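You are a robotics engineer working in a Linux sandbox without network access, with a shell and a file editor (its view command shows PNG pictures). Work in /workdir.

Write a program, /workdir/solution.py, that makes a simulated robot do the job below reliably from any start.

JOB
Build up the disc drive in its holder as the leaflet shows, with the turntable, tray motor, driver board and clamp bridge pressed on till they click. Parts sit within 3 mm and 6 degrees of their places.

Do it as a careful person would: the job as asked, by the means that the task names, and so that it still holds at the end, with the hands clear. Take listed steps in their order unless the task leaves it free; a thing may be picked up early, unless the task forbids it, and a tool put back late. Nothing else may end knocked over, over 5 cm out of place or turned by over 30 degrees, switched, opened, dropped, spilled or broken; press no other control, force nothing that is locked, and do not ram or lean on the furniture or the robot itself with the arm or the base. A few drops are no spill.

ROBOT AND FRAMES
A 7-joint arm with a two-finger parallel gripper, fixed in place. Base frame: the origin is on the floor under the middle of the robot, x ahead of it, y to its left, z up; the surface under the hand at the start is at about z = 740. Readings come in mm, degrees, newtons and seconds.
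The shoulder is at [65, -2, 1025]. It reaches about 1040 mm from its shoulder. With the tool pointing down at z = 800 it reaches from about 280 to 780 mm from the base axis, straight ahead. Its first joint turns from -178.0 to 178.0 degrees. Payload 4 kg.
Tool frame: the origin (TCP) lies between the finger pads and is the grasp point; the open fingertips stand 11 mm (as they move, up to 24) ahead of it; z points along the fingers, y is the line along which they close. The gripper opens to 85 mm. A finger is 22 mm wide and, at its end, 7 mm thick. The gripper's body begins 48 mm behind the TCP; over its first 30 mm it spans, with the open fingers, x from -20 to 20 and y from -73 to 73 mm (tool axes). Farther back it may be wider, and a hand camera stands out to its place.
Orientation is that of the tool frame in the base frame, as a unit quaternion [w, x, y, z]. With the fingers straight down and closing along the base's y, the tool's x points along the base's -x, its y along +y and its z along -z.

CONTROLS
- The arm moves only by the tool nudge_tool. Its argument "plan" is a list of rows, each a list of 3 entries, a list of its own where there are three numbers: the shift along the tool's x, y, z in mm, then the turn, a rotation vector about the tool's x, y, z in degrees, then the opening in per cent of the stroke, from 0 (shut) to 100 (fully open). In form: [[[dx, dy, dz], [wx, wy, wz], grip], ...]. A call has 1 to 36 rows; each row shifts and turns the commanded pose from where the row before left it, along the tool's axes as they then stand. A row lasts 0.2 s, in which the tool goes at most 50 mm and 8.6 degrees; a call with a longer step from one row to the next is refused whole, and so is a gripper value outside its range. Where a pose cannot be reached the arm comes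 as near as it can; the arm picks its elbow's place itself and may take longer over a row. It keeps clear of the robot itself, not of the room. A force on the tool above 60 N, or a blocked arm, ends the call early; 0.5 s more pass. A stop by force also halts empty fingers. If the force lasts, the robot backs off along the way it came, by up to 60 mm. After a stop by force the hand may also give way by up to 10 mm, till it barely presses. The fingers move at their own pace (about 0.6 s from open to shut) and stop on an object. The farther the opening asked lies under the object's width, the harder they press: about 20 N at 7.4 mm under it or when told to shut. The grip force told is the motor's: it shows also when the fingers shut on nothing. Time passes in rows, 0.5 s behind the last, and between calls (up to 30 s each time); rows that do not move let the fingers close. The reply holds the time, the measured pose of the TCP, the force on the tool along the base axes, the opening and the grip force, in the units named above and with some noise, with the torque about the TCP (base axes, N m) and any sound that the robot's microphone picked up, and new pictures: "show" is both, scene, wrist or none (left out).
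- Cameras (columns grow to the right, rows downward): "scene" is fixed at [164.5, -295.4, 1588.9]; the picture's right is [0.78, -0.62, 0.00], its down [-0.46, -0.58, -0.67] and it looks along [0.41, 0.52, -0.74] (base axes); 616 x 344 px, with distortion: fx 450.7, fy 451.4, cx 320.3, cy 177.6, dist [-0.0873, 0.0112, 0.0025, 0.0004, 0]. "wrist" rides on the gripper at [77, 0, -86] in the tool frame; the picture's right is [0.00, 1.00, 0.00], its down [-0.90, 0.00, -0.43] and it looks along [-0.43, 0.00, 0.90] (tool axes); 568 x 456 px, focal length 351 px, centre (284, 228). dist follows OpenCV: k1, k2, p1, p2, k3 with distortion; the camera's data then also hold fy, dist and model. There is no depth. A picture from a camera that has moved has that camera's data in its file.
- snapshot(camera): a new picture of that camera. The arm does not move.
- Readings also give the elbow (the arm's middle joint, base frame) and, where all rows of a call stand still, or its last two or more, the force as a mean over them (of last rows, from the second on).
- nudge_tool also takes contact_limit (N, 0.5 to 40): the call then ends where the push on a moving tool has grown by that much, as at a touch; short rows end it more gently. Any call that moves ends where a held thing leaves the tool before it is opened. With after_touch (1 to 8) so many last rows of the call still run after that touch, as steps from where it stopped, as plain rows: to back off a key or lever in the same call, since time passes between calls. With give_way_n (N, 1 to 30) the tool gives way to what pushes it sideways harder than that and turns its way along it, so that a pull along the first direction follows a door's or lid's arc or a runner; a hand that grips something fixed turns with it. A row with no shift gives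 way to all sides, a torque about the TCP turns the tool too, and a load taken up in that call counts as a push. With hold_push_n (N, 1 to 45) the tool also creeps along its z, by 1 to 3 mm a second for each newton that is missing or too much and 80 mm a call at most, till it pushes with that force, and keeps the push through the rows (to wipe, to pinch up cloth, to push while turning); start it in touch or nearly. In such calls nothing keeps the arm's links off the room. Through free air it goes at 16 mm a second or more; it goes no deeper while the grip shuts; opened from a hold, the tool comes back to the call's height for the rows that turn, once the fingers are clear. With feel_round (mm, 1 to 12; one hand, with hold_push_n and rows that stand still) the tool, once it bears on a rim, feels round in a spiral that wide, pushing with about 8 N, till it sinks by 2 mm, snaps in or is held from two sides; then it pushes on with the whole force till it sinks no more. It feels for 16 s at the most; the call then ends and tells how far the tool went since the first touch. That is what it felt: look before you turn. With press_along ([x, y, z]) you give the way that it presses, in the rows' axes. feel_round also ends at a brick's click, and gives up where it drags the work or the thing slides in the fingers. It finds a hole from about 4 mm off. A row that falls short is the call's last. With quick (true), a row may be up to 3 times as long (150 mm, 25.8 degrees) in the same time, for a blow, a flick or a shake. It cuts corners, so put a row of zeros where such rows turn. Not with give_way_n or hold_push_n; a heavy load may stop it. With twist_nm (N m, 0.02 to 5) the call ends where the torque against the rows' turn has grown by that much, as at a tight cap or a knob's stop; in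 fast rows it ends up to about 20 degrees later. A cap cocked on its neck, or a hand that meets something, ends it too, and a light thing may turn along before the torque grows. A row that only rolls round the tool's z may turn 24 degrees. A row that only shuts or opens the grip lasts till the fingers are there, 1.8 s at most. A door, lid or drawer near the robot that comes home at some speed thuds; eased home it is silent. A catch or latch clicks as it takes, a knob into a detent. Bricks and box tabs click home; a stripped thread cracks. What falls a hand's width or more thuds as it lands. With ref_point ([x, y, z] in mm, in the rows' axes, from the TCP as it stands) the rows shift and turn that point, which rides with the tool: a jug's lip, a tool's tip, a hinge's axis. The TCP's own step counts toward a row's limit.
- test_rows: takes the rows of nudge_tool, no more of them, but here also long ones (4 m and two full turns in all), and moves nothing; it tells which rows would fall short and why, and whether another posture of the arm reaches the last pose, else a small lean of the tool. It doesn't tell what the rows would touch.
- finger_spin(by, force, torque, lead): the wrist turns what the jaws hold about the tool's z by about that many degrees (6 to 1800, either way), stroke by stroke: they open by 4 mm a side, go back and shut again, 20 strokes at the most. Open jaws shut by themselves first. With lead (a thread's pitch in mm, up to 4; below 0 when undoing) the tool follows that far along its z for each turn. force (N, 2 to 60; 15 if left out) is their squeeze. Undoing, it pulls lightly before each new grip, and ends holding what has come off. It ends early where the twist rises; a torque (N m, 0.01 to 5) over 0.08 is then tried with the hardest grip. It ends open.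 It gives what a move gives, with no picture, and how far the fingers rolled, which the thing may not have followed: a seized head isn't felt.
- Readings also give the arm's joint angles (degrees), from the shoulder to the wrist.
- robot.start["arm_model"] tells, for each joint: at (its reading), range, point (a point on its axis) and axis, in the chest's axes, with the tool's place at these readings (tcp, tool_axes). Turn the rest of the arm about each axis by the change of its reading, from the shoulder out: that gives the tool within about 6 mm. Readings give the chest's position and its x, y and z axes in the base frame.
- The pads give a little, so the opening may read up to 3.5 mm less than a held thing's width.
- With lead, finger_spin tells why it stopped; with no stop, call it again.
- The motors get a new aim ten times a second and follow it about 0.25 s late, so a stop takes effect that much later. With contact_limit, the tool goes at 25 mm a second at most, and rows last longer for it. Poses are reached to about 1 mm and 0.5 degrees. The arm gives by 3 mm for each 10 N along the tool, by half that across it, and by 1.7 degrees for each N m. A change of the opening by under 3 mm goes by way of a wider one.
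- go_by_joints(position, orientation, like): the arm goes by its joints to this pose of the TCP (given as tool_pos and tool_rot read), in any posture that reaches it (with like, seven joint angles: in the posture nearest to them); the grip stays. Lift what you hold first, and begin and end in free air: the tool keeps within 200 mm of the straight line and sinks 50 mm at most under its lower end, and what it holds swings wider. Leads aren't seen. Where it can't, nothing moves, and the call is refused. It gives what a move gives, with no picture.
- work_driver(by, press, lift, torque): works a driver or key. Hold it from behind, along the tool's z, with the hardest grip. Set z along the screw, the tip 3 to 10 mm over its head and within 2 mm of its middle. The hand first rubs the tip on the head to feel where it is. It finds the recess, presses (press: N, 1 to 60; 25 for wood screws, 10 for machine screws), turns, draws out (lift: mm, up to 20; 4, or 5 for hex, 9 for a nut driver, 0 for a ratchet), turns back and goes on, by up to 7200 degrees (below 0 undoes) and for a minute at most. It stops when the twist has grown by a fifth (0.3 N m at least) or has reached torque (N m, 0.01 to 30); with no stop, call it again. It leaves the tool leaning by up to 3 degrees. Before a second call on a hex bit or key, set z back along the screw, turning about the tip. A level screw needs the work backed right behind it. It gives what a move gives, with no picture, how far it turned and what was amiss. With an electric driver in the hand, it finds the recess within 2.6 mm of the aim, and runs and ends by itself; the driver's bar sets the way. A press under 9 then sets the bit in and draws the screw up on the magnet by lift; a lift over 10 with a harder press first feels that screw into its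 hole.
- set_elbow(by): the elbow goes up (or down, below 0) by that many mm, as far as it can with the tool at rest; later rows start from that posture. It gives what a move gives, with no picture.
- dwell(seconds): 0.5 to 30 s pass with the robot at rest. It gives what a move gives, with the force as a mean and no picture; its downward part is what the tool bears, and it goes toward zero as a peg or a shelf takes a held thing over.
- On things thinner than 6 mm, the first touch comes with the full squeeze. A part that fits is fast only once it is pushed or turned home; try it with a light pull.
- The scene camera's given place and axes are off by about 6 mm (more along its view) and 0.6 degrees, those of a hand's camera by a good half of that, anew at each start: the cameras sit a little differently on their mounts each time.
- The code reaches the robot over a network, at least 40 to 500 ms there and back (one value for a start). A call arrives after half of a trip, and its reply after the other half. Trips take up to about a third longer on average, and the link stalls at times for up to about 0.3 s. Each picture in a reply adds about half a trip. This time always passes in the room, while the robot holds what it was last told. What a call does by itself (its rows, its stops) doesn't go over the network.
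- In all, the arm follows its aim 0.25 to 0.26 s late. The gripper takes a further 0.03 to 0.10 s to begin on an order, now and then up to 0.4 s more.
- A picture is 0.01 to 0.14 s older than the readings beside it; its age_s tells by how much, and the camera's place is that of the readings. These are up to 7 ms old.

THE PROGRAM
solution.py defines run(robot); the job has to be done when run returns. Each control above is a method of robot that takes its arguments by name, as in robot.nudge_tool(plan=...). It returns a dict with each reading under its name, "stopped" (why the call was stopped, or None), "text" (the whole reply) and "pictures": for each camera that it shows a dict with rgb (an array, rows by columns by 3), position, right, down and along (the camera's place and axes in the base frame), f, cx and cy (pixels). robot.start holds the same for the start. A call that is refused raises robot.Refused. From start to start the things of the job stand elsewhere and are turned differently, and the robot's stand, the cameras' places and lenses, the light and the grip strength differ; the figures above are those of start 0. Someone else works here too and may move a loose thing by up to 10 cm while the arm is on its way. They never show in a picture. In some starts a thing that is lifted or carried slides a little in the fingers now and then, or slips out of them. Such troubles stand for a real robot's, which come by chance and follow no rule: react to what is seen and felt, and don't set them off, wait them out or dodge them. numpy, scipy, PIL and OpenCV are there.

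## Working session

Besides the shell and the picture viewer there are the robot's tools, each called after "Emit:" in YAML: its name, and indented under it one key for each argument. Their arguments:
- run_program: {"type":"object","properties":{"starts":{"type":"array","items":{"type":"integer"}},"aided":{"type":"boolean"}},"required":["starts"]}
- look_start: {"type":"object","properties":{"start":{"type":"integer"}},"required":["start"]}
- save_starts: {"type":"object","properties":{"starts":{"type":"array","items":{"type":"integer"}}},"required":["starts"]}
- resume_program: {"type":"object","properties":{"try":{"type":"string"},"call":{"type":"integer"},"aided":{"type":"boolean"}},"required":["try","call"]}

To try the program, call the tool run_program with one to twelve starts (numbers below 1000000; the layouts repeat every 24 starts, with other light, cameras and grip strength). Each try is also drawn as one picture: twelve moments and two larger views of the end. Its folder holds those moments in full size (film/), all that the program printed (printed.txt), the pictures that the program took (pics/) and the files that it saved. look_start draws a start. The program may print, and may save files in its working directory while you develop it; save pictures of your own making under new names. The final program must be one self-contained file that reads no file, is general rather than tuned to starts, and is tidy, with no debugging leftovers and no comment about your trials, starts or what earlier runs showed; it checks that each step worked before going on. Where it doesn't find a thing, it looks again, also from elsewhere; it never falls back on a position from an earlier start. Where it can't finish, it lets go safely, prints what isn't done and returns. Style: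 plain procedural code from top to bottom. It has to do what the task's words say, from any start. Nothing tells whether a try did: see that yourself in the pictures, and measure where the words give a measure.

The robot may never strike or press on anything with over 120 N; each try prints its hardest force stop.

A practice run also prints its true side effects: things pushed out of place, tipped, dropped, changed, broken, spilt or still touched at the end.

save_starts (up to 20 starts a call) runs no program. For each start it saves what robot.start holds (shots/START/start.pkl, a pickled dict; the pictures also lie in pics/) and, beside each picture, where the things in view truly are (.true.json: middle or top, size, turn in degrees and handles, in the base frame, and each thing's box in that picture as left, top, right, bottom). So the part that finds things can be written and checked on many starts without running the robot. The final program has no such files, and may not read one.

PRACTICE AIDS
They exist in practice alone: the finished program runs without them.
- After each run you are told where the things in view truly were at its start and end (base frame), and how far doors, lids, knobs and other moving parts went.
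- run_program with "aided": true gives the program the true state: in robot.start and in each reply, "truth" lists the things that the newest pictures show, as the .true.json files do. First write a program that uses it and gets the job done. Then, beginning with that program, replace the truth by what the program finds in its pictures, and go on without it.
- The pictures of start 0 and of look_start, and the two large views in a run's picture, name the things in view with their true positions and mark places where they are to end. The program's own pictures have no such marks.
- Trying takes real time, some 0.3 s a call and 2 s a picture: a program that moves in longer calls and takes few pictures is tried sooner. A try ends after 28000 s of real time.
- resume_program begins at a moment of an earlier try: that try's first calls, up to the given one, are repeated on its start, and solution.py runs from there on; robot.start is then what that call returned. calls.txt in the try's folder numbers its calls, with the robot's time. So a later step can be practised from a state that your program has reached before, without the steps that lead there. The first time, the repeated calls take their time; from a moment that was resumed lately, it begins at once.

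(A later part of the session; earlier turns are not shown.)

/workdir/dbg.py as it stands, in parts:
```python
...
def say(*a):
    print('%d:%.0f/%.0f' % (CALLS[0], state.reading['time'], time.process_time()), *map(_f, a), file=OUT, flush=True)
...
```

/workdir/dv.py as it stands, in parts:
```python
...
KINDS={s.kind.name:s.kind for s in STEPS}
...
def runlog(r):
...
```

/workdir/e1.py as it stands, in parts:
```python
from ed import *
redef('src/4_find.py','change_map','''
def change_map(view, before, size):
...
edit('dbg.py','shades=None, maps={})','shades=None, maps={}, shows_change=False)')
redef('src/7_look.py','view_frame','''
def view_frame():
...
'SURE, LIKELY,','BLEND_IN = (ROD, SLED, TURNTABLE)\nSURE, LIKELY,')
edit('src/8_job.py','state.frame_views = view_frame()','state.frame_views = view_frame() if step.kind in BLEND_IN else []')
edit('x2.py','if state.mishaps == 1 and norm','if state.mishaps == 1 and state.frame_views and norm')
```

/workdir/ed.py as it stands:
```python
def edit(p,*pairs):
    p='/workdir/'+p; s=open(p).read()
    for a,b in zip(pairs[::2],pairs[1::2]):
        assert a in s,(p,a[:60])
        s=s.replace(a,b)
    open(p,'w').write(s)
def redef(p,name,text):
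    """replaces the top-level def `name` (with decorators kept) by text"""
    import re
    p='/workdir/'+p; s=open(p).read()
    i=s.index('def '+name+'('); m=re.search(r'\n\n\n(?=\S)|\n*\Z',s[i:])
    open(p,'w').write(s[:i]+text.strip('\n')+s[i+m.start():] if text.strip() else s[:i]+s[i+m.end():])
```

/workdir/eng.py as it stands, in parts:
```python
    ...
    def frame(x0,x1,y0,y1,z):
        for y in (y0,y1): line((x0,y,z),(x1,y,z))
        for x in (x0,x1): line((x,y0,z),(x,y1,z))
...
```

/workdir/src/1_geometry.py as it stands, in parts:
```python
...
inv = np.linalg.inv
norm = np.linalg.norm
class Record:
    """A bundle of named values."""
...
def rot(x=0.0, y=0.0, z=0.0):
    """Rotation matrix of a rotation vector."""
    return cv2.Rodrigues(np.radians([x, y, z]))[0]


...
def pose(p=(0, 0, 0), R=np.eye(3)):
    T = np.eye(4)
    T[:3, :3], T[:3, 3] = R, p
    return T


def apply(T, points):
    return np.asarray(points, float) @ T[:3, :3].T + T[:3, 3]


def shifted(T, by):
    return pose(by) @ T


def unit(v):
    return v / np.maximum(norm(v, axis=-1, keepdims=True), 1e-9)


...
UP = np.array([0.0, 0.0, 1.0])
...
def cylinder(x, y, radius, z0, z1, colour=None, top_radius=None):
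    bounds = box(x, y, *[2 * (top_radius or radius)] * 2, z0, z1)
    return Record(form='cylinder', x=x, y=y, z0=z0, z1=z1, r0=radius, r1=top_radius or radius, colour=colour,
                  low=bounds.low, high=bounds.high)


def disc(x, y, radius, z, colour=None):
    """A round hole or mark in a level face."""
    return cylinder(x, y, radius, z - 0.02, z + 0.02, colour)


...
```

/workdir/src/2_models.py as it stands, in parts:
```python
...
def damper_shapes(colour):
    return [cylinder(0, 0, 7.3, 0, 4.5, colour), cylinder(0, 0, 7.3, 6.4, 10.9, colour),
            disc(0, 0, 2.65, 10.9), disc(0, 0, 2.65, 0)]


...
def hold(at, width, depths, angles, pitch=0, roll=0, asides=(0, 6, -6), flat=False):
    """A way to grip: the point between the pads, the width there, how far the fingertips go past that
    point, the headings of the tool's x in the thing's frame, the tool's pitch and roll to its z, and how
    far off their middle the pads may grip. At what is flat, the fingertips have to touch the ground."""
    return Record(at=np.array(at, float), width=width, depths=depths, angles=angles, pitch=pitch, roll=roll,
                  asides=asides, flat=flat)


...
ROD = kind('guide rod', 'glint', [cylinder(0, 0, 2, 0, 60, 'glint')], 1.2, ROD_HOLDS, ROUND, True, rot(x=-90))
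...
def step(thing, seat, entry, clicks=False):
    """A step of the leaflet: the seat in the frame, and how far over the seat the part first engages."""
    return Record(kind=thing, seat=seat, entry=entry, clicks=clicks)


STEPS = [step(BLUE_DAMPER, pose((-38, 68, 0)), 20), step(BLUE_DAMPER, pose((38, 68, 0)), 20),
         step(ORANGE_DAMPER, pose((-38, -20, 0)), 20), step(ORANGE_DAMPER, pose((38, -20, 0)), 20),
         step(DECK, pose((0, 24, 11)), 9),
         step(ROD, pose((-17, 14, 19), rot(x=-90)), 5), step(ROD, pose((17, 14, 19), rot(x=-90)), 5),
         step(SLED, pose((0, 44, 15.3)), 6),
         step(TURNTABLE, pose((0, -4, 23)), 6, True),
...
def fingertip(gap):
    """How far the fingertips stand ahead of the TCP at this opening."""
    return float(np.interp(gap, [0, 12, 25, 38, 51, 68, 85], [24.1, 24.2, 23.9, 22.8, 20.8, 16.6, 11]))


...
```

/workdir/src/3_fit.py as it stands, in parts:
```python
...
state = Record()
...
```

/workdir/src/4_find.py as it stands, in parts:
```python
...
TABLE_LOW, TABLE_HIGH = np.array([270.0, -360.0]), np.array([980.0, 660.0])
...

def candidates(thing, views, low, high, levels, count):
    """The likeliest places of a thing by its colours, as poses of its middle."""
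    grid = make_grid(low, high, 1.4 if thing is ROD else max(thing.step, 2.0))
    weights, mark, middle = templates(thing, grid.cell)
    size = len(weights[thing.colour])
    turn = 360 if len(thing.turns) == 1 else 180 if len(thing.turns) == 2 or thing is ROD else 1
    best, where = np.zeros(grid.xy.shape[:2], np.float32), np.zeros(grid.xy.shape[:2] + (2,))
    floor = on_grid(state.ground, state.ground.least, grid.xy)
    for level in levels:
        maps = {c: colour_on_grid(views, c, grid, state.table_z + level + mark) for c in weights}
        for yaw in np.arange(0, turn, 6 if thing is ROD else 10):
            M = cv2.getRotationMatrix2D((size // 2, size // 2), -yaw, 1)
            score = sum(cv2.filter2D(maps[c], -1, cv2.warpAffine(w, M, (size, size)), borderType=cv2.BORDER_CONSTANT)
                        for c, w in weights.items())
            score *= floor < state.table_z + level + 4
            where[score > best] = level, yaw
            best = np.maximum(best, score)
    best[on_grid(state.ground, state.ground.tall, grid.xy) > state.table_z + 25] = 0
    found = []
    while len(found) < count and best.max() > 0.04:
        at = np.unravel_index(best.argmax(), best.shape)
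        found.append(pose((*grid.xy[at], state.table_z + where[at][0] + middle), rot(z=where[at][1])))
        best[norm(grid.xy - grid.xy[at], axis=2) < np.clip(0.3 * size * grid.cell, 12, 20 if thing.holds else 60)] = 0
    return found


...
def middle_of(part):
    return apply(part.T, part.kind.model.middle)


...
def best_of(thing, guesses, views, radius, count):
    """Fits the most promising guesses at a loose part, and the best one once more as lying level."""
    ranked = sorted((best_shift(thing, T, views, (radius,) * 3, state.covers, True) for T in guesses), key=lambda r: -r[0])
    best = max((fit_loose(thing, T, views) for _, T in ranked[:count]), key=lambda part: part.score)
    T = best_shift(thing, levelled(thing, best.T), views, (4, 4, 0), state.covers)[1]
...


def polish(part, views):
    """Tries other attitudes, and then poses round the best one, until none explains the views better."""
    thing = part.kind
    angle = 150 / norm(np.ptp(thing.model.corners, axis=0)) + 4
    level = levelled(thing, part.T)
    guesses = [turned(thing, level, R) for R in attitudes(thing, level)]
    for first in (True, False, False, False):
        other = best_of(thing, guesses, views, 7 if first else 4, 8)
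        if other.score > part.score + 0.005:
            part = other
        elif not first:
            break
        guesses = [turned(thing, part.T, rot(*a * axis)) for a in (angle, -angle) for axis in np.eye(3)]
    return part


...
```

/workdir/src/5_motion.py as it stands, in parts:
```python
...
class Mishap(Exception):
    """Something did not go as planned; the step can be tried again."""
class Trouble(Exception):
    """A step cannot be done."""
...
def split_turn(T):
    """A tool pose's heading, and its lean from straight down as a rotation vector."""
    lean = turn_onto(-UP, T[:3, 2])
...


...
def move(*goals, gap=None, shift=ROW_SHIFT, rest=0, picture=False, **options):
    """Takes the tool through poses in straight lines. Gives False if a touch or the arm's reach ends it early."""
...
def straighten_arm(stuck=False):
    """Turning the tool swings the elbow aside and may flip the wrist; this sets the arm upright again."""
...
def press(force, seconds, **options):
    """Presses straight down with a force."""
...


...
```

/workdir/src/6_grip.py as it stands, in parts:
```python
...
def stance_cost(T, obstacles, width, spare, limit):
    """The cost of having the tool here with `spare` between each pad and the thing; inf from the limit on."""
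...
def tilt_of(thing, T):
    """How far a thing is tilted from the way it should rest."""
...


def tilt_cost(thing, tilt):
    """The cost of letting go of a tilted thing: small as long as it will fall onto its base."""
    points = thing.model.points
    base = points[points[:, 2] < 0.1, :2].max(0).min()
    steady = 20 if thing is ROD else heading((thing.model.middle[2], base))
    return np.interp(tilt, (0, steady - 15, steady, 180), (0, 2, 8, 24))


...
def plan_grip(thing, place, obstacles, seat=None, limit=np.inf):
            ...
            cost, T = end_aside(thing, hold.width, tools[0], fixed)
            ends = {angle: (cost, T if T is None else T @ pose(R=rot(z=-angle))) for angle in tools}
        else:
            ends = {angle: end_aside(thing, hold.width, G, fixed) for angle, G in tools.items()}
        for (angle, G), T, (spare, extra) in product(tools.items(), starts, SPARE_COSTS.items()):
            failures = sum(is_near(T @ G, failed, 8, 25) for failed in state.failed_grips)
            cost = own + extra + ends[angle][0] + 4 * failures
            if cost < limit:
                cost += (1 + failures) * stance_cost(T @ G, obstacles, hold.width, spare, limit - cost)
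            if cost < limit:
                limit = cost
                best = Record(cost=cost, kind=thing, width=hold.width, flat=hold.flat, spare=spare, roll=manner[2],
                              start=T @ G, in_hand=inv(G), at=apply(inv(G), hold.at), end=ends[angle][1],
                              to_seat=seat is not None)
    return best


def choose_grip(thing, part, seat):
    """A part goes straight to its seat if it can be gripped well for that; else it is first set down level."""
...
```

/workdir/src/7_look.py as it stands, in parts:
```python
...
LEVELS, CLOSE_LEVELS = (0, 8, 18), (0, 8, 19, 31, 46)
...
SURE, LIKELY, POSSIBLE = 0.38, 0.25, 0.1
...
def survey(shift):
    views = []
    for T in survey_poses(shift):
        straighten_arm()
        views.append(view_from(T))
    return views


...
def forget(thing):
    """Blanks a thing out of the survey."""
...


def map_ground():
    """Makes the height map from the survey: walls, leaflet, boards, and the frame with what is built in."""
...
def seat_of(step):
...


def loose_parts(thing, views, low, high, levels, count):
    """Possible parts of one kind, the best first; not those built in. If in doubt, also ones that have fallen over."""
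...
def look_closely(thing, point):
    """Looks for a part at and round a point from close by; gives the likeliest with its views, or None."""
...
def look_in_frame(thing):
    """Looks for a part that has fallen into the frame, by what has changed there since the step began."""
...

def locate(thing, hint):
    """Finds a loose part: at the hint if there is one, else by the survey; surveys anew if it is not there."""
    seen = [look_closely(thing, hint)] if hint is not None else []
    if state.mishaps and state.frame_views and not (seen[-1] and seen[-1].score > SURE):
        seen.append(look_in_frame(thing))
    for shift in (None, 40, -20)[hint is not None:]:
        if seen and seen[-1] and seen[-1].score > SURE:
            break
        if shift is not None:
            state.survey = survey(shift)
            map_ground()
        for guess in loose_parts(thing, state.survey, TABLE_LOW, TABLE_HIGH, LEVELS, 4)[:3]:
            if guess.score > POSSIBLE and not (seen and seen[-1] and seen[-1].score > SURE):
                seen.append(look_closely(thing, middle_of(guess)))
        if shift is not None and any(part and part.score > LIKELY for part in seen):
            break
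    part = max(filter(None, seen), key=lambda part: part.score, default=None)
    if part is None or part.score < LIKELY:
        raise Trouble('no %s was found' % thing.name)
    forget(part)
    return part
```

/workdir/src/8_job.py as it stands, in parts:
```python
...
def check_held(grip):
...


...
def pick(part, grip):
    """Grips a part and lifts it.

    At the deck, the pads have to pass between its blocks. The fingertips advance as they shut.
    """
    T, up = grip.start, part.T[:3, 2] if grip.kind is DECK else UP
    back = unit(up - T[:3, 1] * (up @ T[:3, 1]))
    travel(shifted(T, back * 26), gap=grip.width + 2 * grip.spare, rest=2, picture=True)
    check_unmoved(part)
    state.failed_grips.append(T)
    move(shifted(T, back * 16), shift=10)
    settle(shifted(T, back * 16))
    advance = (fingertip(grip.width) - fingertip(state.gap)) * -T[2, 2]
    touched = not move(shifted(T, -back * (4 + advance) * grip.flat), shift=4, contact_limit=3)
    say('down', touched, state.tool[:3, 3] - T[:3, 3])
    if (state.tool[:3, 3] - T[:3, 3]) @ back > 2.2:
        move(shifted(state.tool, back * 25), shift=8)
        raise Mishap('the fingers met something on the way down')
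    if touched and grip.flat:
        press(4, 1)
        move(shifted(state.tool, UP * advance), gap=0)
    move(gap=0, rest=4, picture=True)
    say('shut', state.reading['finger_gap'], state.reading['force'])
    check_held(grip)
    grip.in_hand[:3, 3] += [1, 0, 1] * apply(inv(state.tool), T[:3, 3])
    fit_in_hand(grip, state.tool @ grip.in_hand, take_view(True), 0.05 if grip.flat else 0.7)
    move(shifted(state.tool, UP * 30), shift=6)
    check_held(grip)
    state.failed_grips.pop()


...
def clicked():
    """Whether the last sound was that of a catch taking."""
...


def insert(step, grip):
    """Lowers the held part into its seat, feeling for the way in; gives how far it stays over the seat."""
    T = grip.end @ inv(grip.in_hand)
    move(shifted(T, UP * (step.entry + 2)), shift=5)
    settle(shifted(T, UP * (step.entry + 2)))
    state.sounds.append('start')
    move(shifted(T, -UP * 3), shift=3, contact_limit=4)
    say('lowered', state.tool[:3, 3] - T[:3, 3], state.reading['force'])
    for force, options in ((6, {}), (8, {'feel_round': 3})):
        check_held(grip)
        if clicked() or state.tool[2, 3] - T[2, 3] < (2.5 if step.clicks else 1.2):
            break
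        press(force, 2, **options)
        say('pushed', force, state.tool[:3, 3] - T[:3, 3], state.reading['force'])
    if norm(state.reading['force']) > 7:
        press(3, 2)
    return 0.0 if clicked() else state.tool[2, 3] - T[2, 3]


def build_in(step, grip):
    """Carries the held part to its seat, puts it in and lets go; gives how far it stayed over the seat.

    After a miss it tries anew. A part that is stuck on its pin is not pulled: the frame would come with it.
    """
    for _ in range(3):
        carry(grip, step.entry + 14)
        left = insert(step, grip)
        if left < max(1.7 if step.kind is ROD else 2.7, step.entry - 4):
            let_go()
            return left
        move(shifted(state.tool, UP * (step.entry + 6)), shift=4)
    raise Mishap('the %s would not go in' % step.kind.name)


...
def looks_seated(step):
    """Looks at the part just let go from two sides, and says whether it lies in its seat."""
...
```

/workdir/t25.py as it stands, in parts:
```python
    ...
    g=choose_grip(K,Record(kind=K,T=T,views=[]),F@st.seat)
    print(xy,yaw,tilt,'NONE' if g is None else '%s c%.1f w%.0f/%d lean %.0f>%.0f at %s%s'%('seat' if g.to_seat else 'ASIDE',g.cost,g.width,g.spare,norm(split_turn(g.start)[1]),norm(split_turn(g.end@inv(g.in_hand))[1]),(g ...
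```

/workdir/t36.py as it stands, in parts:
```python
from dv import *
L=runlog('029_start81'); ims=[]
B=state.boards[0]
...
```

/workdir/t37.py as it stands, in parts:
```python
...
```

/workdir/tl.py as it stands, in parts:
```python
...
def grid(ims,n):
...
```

View /workdir/v/a.png

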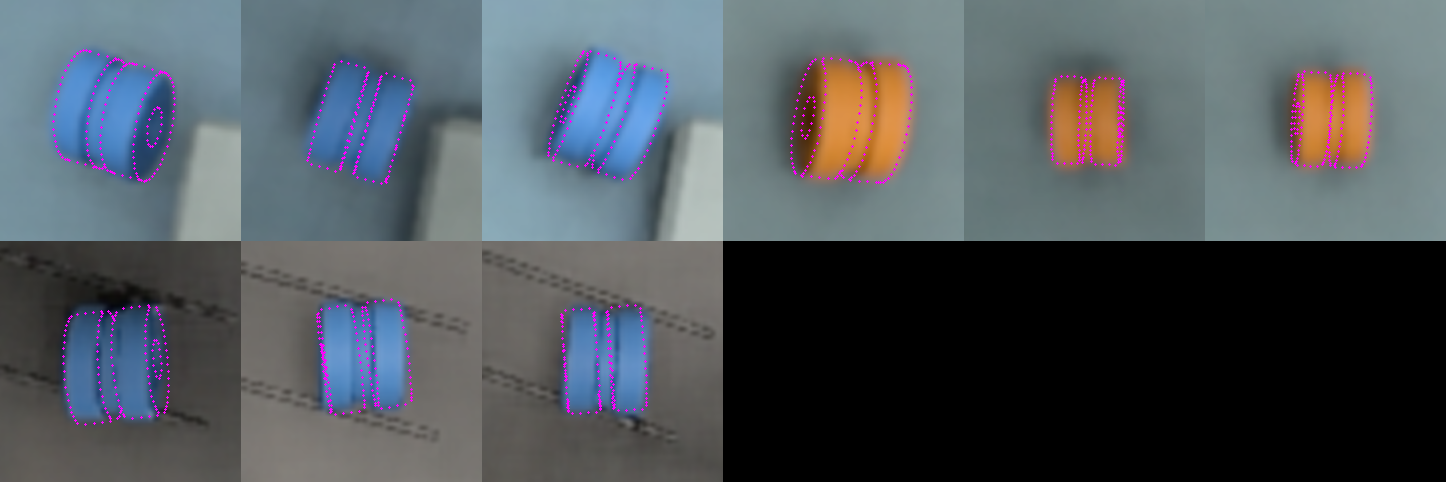

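```bash
cd /workdir; cp -r src old/src_029; python - <<'P'
from ed import *
edit('src/2_models.py','''    return [cylinder(0, 0, 7.3, 0, 4.5, colour), cylinder(0, 0, 7.3, 6.4, 10.9, colour),
            disc(0, 0, 2.65, 10.9), disc(0, 0, 2.65, 0)]''','''    return [cylinder(0, 0, 7.3, 0, 4.5, colour), cylinder(0, 0, 5.2, 1, 9.9, colour),
            cylinder(0, 0, 7.3, 6.4, 10.9, colour), disc(0, 0, 2.65, 10.9), disc(0, 0, 2.65, 0)]''')
edit('src/4_find.py','other = best_of(thing, guesses, views, 7 if first else 4, 8)','other = best_of(thing, guesses, views, 7 if first else 4, 18)',
'''def candidates(thing, views, low, high, levels, count):
    """The likeliest places of a thing by its colours, as poses of its middle."""
''','''def in_frame(xy):
    """Which points of the table lie within the drive frame."""
    return (abs((xy - state.frame.T[:2, 3]) @ state.frame.T[:2, :2]) < (64, 86)).all(-1)


def candidates(thing, views, low, high, levels, count):
    """The likeliest places of a thing by its colours, as poses of its middle.

    The deck's edges look much like rods, so in the frame only a change can show one.
    """
''','''    found = []
    while len(found) < count''','''    if thing is ROD and not views[0].shows_change:
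        best[in_frame(grid.xy)] = 0
    found = []
    while len(found) < count''')
edit('src/6_grip.py','(0, steady - 15, steady, 180), (0, 2, 8, 24))','(0, steady - 15, steady - 2, steady + 2, 180), (0, 2, 5, 13, 26))',
'''stance_cost(T @ G, obstacles, hold.width, spare, limit - cost)''','''stance_cost(shifted(T @ G, UP * 0.8 * hold.flat), obstacles,
                                                     hold.width, spare, limit - cost)''')
redef('src/7_look.py','locate','''
def locate(thing, hint):
    """Finds a loose part: at the hint if there is one, else by the survey; surveys anew if it is not there."""
    seen = [look_closely(thing, hint)] if hint is not None else []

    def best_score():
        return max((part.score for part in seen if part), default=0)

    if state.mishaps and state.frame_views and best_score() < SURE:
        seen.append(look_in_frame(thing))
    as_expected = best_score() > LIKELY and seen[0] and norm(middle_of(seen[0]) - hint) < 20
    enough = LIKELY if as_expected and state.mishaps % 4 < 3 else SURE
    for shift in (None, 40, -20)[hint is not None:]:
        if best_score() > enough:
            break
        if shift is not None:
            state.survey = survey(shift)
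            map_ground()
        for guess in loose_parts(thing, state.survey, TABLE_LOW, TABLE_HIGH, LEVELS, 4)[:3]:
            if guess.score > POSSIBLE and best_score() < SURE:
                seen.append(look_closely(thing, middle_of(guess)))
        enough = SURE if shift is None else LIKELY
    if best_score() < LIKELY:
        raise Trouble('no %s was found' % thing.name)
    part = max(filter(None, seen), key=lambda part: part.score)
    forget(part)
    return part
''')
edit('src/8_job.py','''    back = unit(up - T[:3, 1] * (up @ T[:3, 1]))
''','''    back = -T[:3, 2] if grip.flat else unit(up - T[:3, 1] * (up @ T[:3, 1]))
''','''    advance = (fingertip(grip.width) - fingertip(state.gap)) * -T[2, 2]
    touched = not move(shifted(T, -back * (4 + advance) * grip.flat), shift=4, contact_limit=3)
    say('down', touched, state.tool[:3, 3] - T[:3, 3])
    if (state.tool[:3, 3] - T[:3, 3]) @ back > 2.2:
        move(shifted(state.tool, back * 25), shift=8)
        raise Mishap('the fingers met something on the way down')
    if touched and grip.flat:
        press(4, 1)
        move(shifted(state.tool, UP * advance), gap=0)
    move(gap=0, rest=4, picture=True)
''','''    advance = (fingertip(grip.width) - fingertip(state.gap)) * grip.flat
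    touched = not move(shifted(T, -back * (4 / back[2] + advance) * grip.flat), shift=4, contact_limit=3)
    say('down', touched, state.tool[:3, 3] - T[:3, 3])
    if touched and grip.flat and state.tool[2, 3] < T[2, 3] + 3:
        press(4, 1)
    if (state.tool[:3, 3] - T[:3, 3]) @ back + advance > 2.2:
        move(shifted(state.tool, back * 25), shift=8)
        raise Mishap('the fingers met something on the way down')
    move(shifted(state.tool, back * advance), gap=0, rest=4, picture=True)
''','''    for force, options in ((6, {}), (8, {'feel_round': 3})):
        check_held(grip)
        if clicked() or state.tool[2, 3] - T[2, 3] < (2.5 if step.clicks else 1.2):
''','''    for force, enough, options in ((6, 1.2, {}), (8, near_enough(step), {'feel_round': 3})):
        check_held(grip)
        if clicked() or state.tool[2, 3] - T[2, 3] < (2.5 if step.clicks else enough):
''','''def insert(step, grip):''','''def near_enough(step):
    """How far over its seat a part may seem to be when it has found its way in."""
    return 1.7 if step.kind is ROD else 2.7


def insert(step, grip):''','max(1.7 if step.kind is ROD else 2.7, step.entry - 4)','max(near_enough(step), step.entry - 4)',
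'''            straighten_arm()
            part = locate(step.kind, hint)
''','''            if step.kind is ROD and state.mishaps and in_frame(hint[:2]) and looks_seated(step):
                return
            straighten_arm()
            part = locate(step.kind, hint)
''')
P
grep -E '^(16[5-9]|17[0-9]):' runs/029_start86/say.txt | cut -c1-150
cat > t38.py <<'P'
from dv import *
import dv; dv.unknown_heights=lambda p,v: state.ground.heights
def rep(K,T,n):
    t=time.time(); g=choose_grip(K,Record(kind=K,T=T,views=[]),seat_of(STEPS[n]))
    print(K.name,'%.0f'%tilt_of(K,T),'NONE' if g is None else '%s c%.1f w%.0f/%.1f lean %s>%.0f at %s%s'%('seat' if g.to_seat else 'ASIDE',g.cost,g.width,g.spare,split_turn(g.start)[1].round(),norm(split_turn(g.end@inv(g.in_hand))[1]),(g.at-[0,0,fingertip(g.width)]).round(1),'' if g.to_seat else ' res %.0f drop %.0f'%(tilt_of(K,g.end),apply(g.end,K.model.points)[:,2].min()-state.table_z)),'%.0fs'%(time.time()-t),flush=True)
state.failed_grips=[]; state.free_spot=np.array([370,230,740.])
for r,cs in (('029_start81',((177,6),(236,6),(58,1))),('029_start88',((280,9),(295,9),(412,9))),('029_start80',((299,10),(405,14),(96,3)))):
    L=runlog(r)
    for c,n in cs:
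        f=[x for x in L if x['call']==c and x['tag']=='found'][0]; rep(KINDS[f['kind']],f['T'],n)
L=runlog('029_start81'); B=state.boards[0].T
for d in (2,4,7): rep(ROD,B@pose((40,-119-d,-6),rot(z=90)@ROD.lying)@pose(-ROD.model.middle),6)
P
export OMP_NUM_THREADS=1 OPENBLAS_NUM_THREADS=1; python t38.py; python t37.py | grep -E "start|^[0-3] "
```

```text
165:448/145 guide rod 0.61 [519.53 -81.94 749.9 ] tilt 0.00 cost 0.07 True 4 6 0 (-24.99 [ 0.  0. -0.]) (0.02 [ 0.   -0.01  0.  ])
166:472/145 before grip 0.27
171:479/145 down True [ 1.17 -1.46 -0.64]
174:484/145 shut 0.00 [-0.2, -0.1, 8.3]
174:484/145 MISHAP the guide rod is not between the fingers
guide rod 0 seat c8.1 w4/3.0 lean [ 8.  1. -0.]>8 at [ 3.2  0.  -0.2] 5s
guide rod 0 seat c17.5 w60/3.0 lean [-0. -0.  0.]>0 at [ 9.   0.  -1.2] 10s
blue damper 90 ASIDE c6.2 w15/6.0 lean [-25.   0.   0.]>35 at [ 0.   0.  -2.1] res 30 drop 0 8s
large gear 180 ASIDE c17.9 w38/6.0 lean [ 13. -53.   0.]>55 at [ 0. -0.  0.] res 70 drop 11 5s
large gear 180 ASIDE c18.1 w38/6.0 lean [55.  6. -0.]>55 at [-6.  0.  0.] res 70 drop 16 4s
large gear 90 ASIDE c4.5 w38/6.0 lean [-30.  34.   0.]>45 at [-6.   0.   0.2] res 0 drop 0 5s
tray motor 137 ASIDE c8.7 w24/6.0 lean [ 19. -41.   0.]>55 at [ 6.  -0.  -1.6] res 40 drop 3 5s
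disc clamper 90 ASIDE c1.8 w26/6.0 lean [-19. -41.   0.]>45 at [ 6.  -0.  -2.5] res 0 drop -0 4s
orange damper 90 ASIDE c3.3 w15/6.0 lean [15. -0.  0.]>55 at [-6.  -0.  -2.7] res 20 drop -0 9s
guide rod 0 seat c30.5 w60/3.0 lean [ 0.  0. -0.]>0 at [ 9.   0.  -1.2] 13s
guide rod 0 seat c16.0 w60/6.0 lean [ 0.  0. -0.]>0 at [ 9.   0.  -1.2] 11s
guide rod 0 seat c14.4 w60/6.0 lean [ 0.  0. -0.]>0 at [ 9.   0.  -1.2] 12s
029_start85
0 2.12 25 -> 0.30 25 [839.5 114.5 747.4] 1.00
1 2.11 0 -> 0.31 1 [839.2 113.6 746.3] 1.00
2 2.11 50 -> 0.34 52 [837.5 114.4 749.1] 1.00
3 2.08 25 -> 0.28 21 [838.4 114.6 748.3] 1.00
024_start7
0 2.55 25 -> 0.27 19 [408.4 311.1 748.9] 0.99
1 2.52 25 -> 0.30 21 [408.7 310.2 746.9] 1.00
2 2.51 0 -> 0.27 3 [407.9 310.6 745.7] 1.00
3 2.43 50 -> 0.32 55 [409.1 309.7 748.3] 1.00
024_start11
0 2.13 25 -> 0.30 20 [624.3 188.8 756.5] 1.00
1 2.03 25 -> 0.30 22 [623.1 189.8 754.6] 1.00
2 2.00 25 -> 0.31 22 [622.9 189.6 754.9] 1.00
3 2.00 0 -> 0.29 4 [624.2 190.2 753.4] 1.00
```

```bash
cd /workdir; ls; wc -l src/*; cat mk.sh
```

```text
cat.py
dbg.py
dev.py
drops.txt
dv.py
e1.py
ed.py
eng.py
lib.py
m_big.py
m_big2.py
m_frame.py
m_parts.py
mk.sh
old
only.txt
pics
resume.txt
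runs
shots
sm.sh
sm2.sh
solution.py
src
start0
t1.py
t10.py
t11.py
t12.py
t13.py
t14.py
t15.py
t16.py
t17.py
t18.py
t19.py
t2.py
t20.py
t21.py
t22.py
t23.py
t24.py
t25.py
t26.py
t27.py
t28.py
t29.py
t3.py
t30.py
t31.py
t32.py
t33.py
t34.py
t35.py
t36.py
t37.py
t38.py
t4.py
t5.py
t6.py
t7.py
t8.py
t9.py
tl.py
v
x1.py
x2.py
x3.py
x4.py
x5.py
  183 src/1_geometry.py
  185 src/2_models.py
  203 src/3_fit.py
  431 src/4_find.py
  182 src/5_motion.py
  195 src/6_grip.py
  195 src/7_look.py
  310 src/8_job.py
 1884 total
#!/bin/bash
# with arguments: development build; without: the final program
if [ $# -gt 0 ]; then cat src/[0-9]*.py "$@" > solution.py
else cat src/[0-9]*.py | grep -v -E '^ *(say|keep)\(' | python -c "import sys; print(sys.stdin.read().rstrip())" > solution.py; fi
```

```bash
cd /workdir; cat src/6_grip.py
```

```text
# ---------------------------------------------------------------- choosing a grip

COLLISION_COST, MARGIN_COSTS = 50.0, {0: 12.0, 1: 2.0, 2: 0.6, 3: 0.25, 6: 0.1}
PITCHES = (0, *(a * p for p in (8, 16, 25, 35, 45, 55, 65, 75, 85, 95, 105, 125, 145, 164, 179) for a in (1, -1)))
ROLLS = (0, 5, -5, 9, -9, 13, -13, 17, -17)
RELEASE_SPARE, SPARE_COSTS = 2.5, {6: 0, 3: 0.8, 1.6: 5}


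def widened(heights):
    """Layers of obstacles, as heights over the table: what is known to stand fast, then the given
    heights grown sideways by each of the margins."""
    layers = np.empty((*heights.shape, 1 + len(MARGIN_COSTS)), np.float16)
    layers[..., 0] = state.ground.heights - 1.5 - state.table_z
    for k, margin in enumerate(MARGIN_COSTS, 1):
        kernel = cv2.getStructuringElement(cv2.MORPH_ELLIPSE, (2 * margin + 1,) * 2)
        layers[..., k] = cv2.dilate(heights, kernel) - state.table_z
    return layers


def crowding(obstacles, points):
    """The cost of having points near or inside the obstacles."""
    inside = np.clip((on_grid(state.ground, obstacles, points) - (points[:, 2:] - state.table_z)) / 2, 0, 1)
    return np.sqrt(inside.sum(0)) @ [COLLISION_COST, *MARGIN_COSTS.values()]


def unknown_heights(part, views):
    """The height map, with all that the views show round a part and that is neither table nor board."""
    ground, middle = state.ground, apply(part.T, part.kind.model.middle)
    first = np.maximum(np.round(middle[:2] - 140 - ground.low).astype(int), 0)
    window = np.s_[first[1]:first[1] + 280, first[0]:first[0] + 280]
    grid = Record(low=ground.xy[window][0, 0], cell=ground.cell, xy=ground.xy[window])
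    floors = np.full(grid.xy.shape[:2], 'table')
    for fixture in state.boards:
        floors[from_above(fixture.kind.model, fixture.T, grid)[0] > 0] = fixture.kind.colour
    taken = np.zeros(floors.shape, bool)
    for floor, z in (('table', 3), ('grey', 11), ('black', 11)):
        strange, seen = np.ones(floors.shape), np.zeros(floors.shape)
        for view in views:
            clear = onto_grid(view, np.float32(without(view.clear, view, part, 3)), grid, state.table_z + z) > 0.99
            match = onto_grid(view, colour_map(view, floor), grid, state.table_z + z)
            strange, seen = np.where(clear, np.minimum(strange, 1 - match), strange), seen + clear
        level = ground.most[window] < state.table_z + z
        taken |= (floors == floor) & level & (strange > 0.7) & (seen > 0)
    taken = cv2.morphologyEx(np.uint8(taken), cv2.MORPH_OPEN, np.ones((2, 2)))
    wide = cv2.morphologyEx(cv2.morphologyEx(taken, cv2.MORPH_CLOSE, np.ones((3, 3))), cv2.MORPH_OPEN, np.ones((45, 45)))
    heights = ground.heights.copy()
    heights[window] = np.maximum(heights[window] + 20.0 * taken, (state.table_z + 60.0) * wide)
    return heights


def both_ways(thing, T):
    """Poses that look the same as T, but for a turn about the thing's z."""
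    if thing.turns is ROUND:
        level = unit(np.cross(UP, T[:3, 2])) if angle_between(T[:3, 2], UP) > 1 else T[:3, 1]
        T = T @ pose(R=rot(z=heading(level @ T[:3, :3]) - 90))
    return [T, T @ pose(2 * thing.model.middle, rot(y=180))][:2 if thing.reversible else 1]


def toward_corner(pitch):
    """How far off their middle pitched pads grip: they use their lower corners."""
    return np.clip(-0.2 * wrap(2 * pitch), -6, 6)


def tool_on(hold, depth, pitch, roll, aside, angle):
    """The tool's pose in the frame of the thing that it grips."""
    R = tool_turn(angle, hold.pitch + pitch, hold.roll + roll)
    depth -= (PAD_WIDTH / 2 - abs(toward_corner(pitch))) * abs(np.sin(np.radians(2 * pitch))) / 2
    return pose(hold.at - R @ [toward_corner(pitch) + aside, 0, fingertip(hold.width) - depth], R)


def manners(thing, seat):
    """All ways to set the pads on a thing, the best first: cost, number of the hold, depth, pitch, roll, aside."""
    rolls = ROLLS[:1 if thing.turns is ROUND else None if seat is None else 5 if thing is DRIVER_BOARD else 3]
    found = []
    for number, hold in enumerate(thing.holds):
        for (rank, depth), pitch, roll, aside in product(enumerate(hold.depths), PITCHES, rolls, hold.asides):
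            too_shallow = rank > 1 and abs(pitch) > 30 and not hold.pitch
            if not too_shallow and not (hold.roll and pitch) and abs(toward_corner(pitch) + aside) <= max(hold.asides):
                cost = (0.01 if seat is None else 0.09) * abs(pitch) + 0.6 * abs(roll) + 0.4 * abs(aside)
                found.append((cost + 2.5 * number + 0.5 * rank, number, depth, pitch, roll, aside))
    return sorted(found)


@lru_cache(None)
def meets_own_part(name, number, *manner):
    """Whether the pads would strike other places of the thing that they are to grip."""
    thing = next(s.kind for s in STEPS if s.kind.name == name)
    hold = thing.holds[number]
    G = tool_on(hold, *manner)
    points = apply(G, pad_points(hold.width + 12, hold.width + 5) + [0, 0, 0.3])
    points = np.vstack([points, apply(G, [(x, y, fingertip(hold.width)) for x in (-11, 0, 11)
                                          for y in (-hold.width / 2 - 3, hold.width / 2 + 3)])])
    return (cast(thing.model, points, -G[:3, 2]) < np.inf).any()


def stance_cost(T, obstacles, width, spare, limit):
    """The cost of having the tool here with `spare` between each pad and the thing; inf from the limit on."""
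    lean = np.degrees(np.arccos(np.clip(-T[2, 2], -1, 1)))
    cost = 0.01 * lean + 6 * abs(T[2, 1]) + 0.002 * abs(wrap(heading(T[:3, 0]) - heading(T[:3, 3])))
    if lean < 60 and cost < limit and norm(wrist_of(T)) < REACH:
        cost += crowding(obstacles, apply(T, hand_points(width + 2 * spare, width)))
        if cost < limit and all(map(reachable, (T, shifted(T, UP * 35), at_travel_height(T)))):
            return cost
    return np.inf


def ends_at_seat(thing, hold, tools, seat, obstacles, limit):
    """For each way to have the tool on a thing: the cost of seating it, and its pose there."""
    ends = sorted(((stance_cost(T @ G, obstacles, hold.width, RELEASE_SPARE, limit), angle, T)
                   for T in both_ways(thing, seat) for angle, G in tools.items()), key=lambda end: end[0])
    best = {}
    for angle, G in tools.items():
        cost, other, T = next(end for end in ends if (end[1] - angle) % 360 in thing.turns)
        best[angle] = cost, T @ tools[other] @ inv(G)
    return best


def tilt_of(thing, T):
    """How far a thing is tilted from the way it should rest."""
    tilt = angle_between(T[:3, 2], UP)
    return abs(90 - tilt) if thing is ROD else min(tilt, 180 - tilt) if thing.reversible else tilt


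def tilt_cost(thing, tilt):
    """The cost of letting go of a tilted thing: small as long as it will fall onto its base."""
    points = thing.model.points
    base = points[points[:, 2] < 0.1, :2].max(0).min()
    steady = 20 if thing is ROD else heading((thing.model.middle[2], base))
    return np.interp(tilt, (0, steady - 15, steady - 2, steady + 2, 180), (0, 2, 5, 13, 26))


def end_aside(thing, width, G, obstacles):
    """The cost of setting a gripped thing down on the free spot, as level as can be, and its pose there."""
    best, hand = (np.inf, None), hand_points(width + 2 * RELEASE_SPARE, width)
    for pitch, turn in product(PITCHES[:13], (0, 80, -80)):
        tool = pose(R=tool_turn(heading(state.free_spot - SHOULDER) + turn, pitch))
        T = tool @ inv(G)
        cost = tilt_cost(thing, tilt_of(thing, T)) + 0.01 * abs(pitch) + 0.005 * abs(turn)
        if cost < best[0]:
            bottom = apply(T, thing.model.points)[:, 2].min()
            drop = max(bottom + 0.5 - apply(tool, hand)[:, 2].min(), 0)
            T = shifted(T, state.free_spot - [*apply(T, thing.model.middle)[:2], bottom - drop])
            cost += 0.5 * drop + crowding(obstacles, apply(T @ G, hand))
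            if cost < best[0] and reachable(T @ G) and reachable(at_travel_height(T @ G)):
                best = cost, T
    return best


def plan_grip(thing, place, obstacles, seat=None, limit=np.inf):
    """The cheapest way to grip a thing and bring it to a seat, or else to the free spot; None from the limit on."""
    best, fixed, starts = None, widened(state.ground.heights), both_ways(thing, place)
    for own, number, *manner in manners(thing, seat):
        if own >= limit:
            break
        hold = thing.holds[number]
        tools = {angle: tool_on(hold, *manner, angle) for angle in hold.angles
                 if not meets_own_part(thing.name, number, *manner, 0 if thing.turns is ROUND else angle)}
        if not any((T @ G)[2, 2] < -0.5 and norm(wrist_of(T @ G)) < REACH for T in starts for G in tools.values()):
            continue
        if seat is not None:
            ends = ends_at_seat(thing, hold, tools, seat, fixed, limit - own)
        elif thing.turns is ROUND:
            cost, T = end_aside(thing, hold.width, tools[0], fixed)
            ends = {angle: (cost, T if T is None else T @ pose(R=rot(z=-angle))) for angle in tools}
        else:
            ends = {angle: end_aside(thing, hold.width, G, fixed) for angle, G in tools.items()}
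        for (angle, G), T, (spare, extra) in product(tools.items(), starts, SPARE_COSTS.items()):
            failures = sum(is_near(T @ G, failed, 8, 25) for failed in state.failed_grips)
            cost = own + extra + ends[angle][0] + 4 * failures
            if cost < limit:
                cost += (1 + failures) * stance_cost(shifted(T @ G, UP * 0.8 * hold.flat), obstacles,
                                                     hold.width, spare, limit - cost)
            if cost < limit:
                limit = cost
                best = Record(cost=cost, kind=thing, width=hold.width, flat=hold.flat, spare=spare, roll=manner[2],
                              start=T @ G, in_hand=inv(G), at=apply(inv(G), hold.at), end=ends[angle][1],
                              to_seat=seat is not None)
    return best


def choose_grip(thing, part, seat):
    """A part goes straight to its seat if it can be gripped well for that; else it is first set down level."""
    obstacles = widened(unknown_heights(part, part.views))
    direct = plan_grip(thing, part.T, obstacles, seat)
    if direct and thing is DRIVER_BOARD:
        return direct
    awkward = thing.step < 2 and thing is not ROD and tilt_of(thing, part.T) > 9
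    direct_cost = direct.cost + 8 * awkward if direct else np.inf
    if direct_cost < 7:
        return direct
    level = levelled(thing, pose(state.free_spot, rot(z=heading(state.free_spot - SHOULDER)) @ thing.lying))
    later = plan_grip(thing, level, widened(state.ground.heights), seat)
    return plan_grip(thing, part.T, obstacles, limit=direct_cost - 3 - (later.cost if later else 0)) or direct
```

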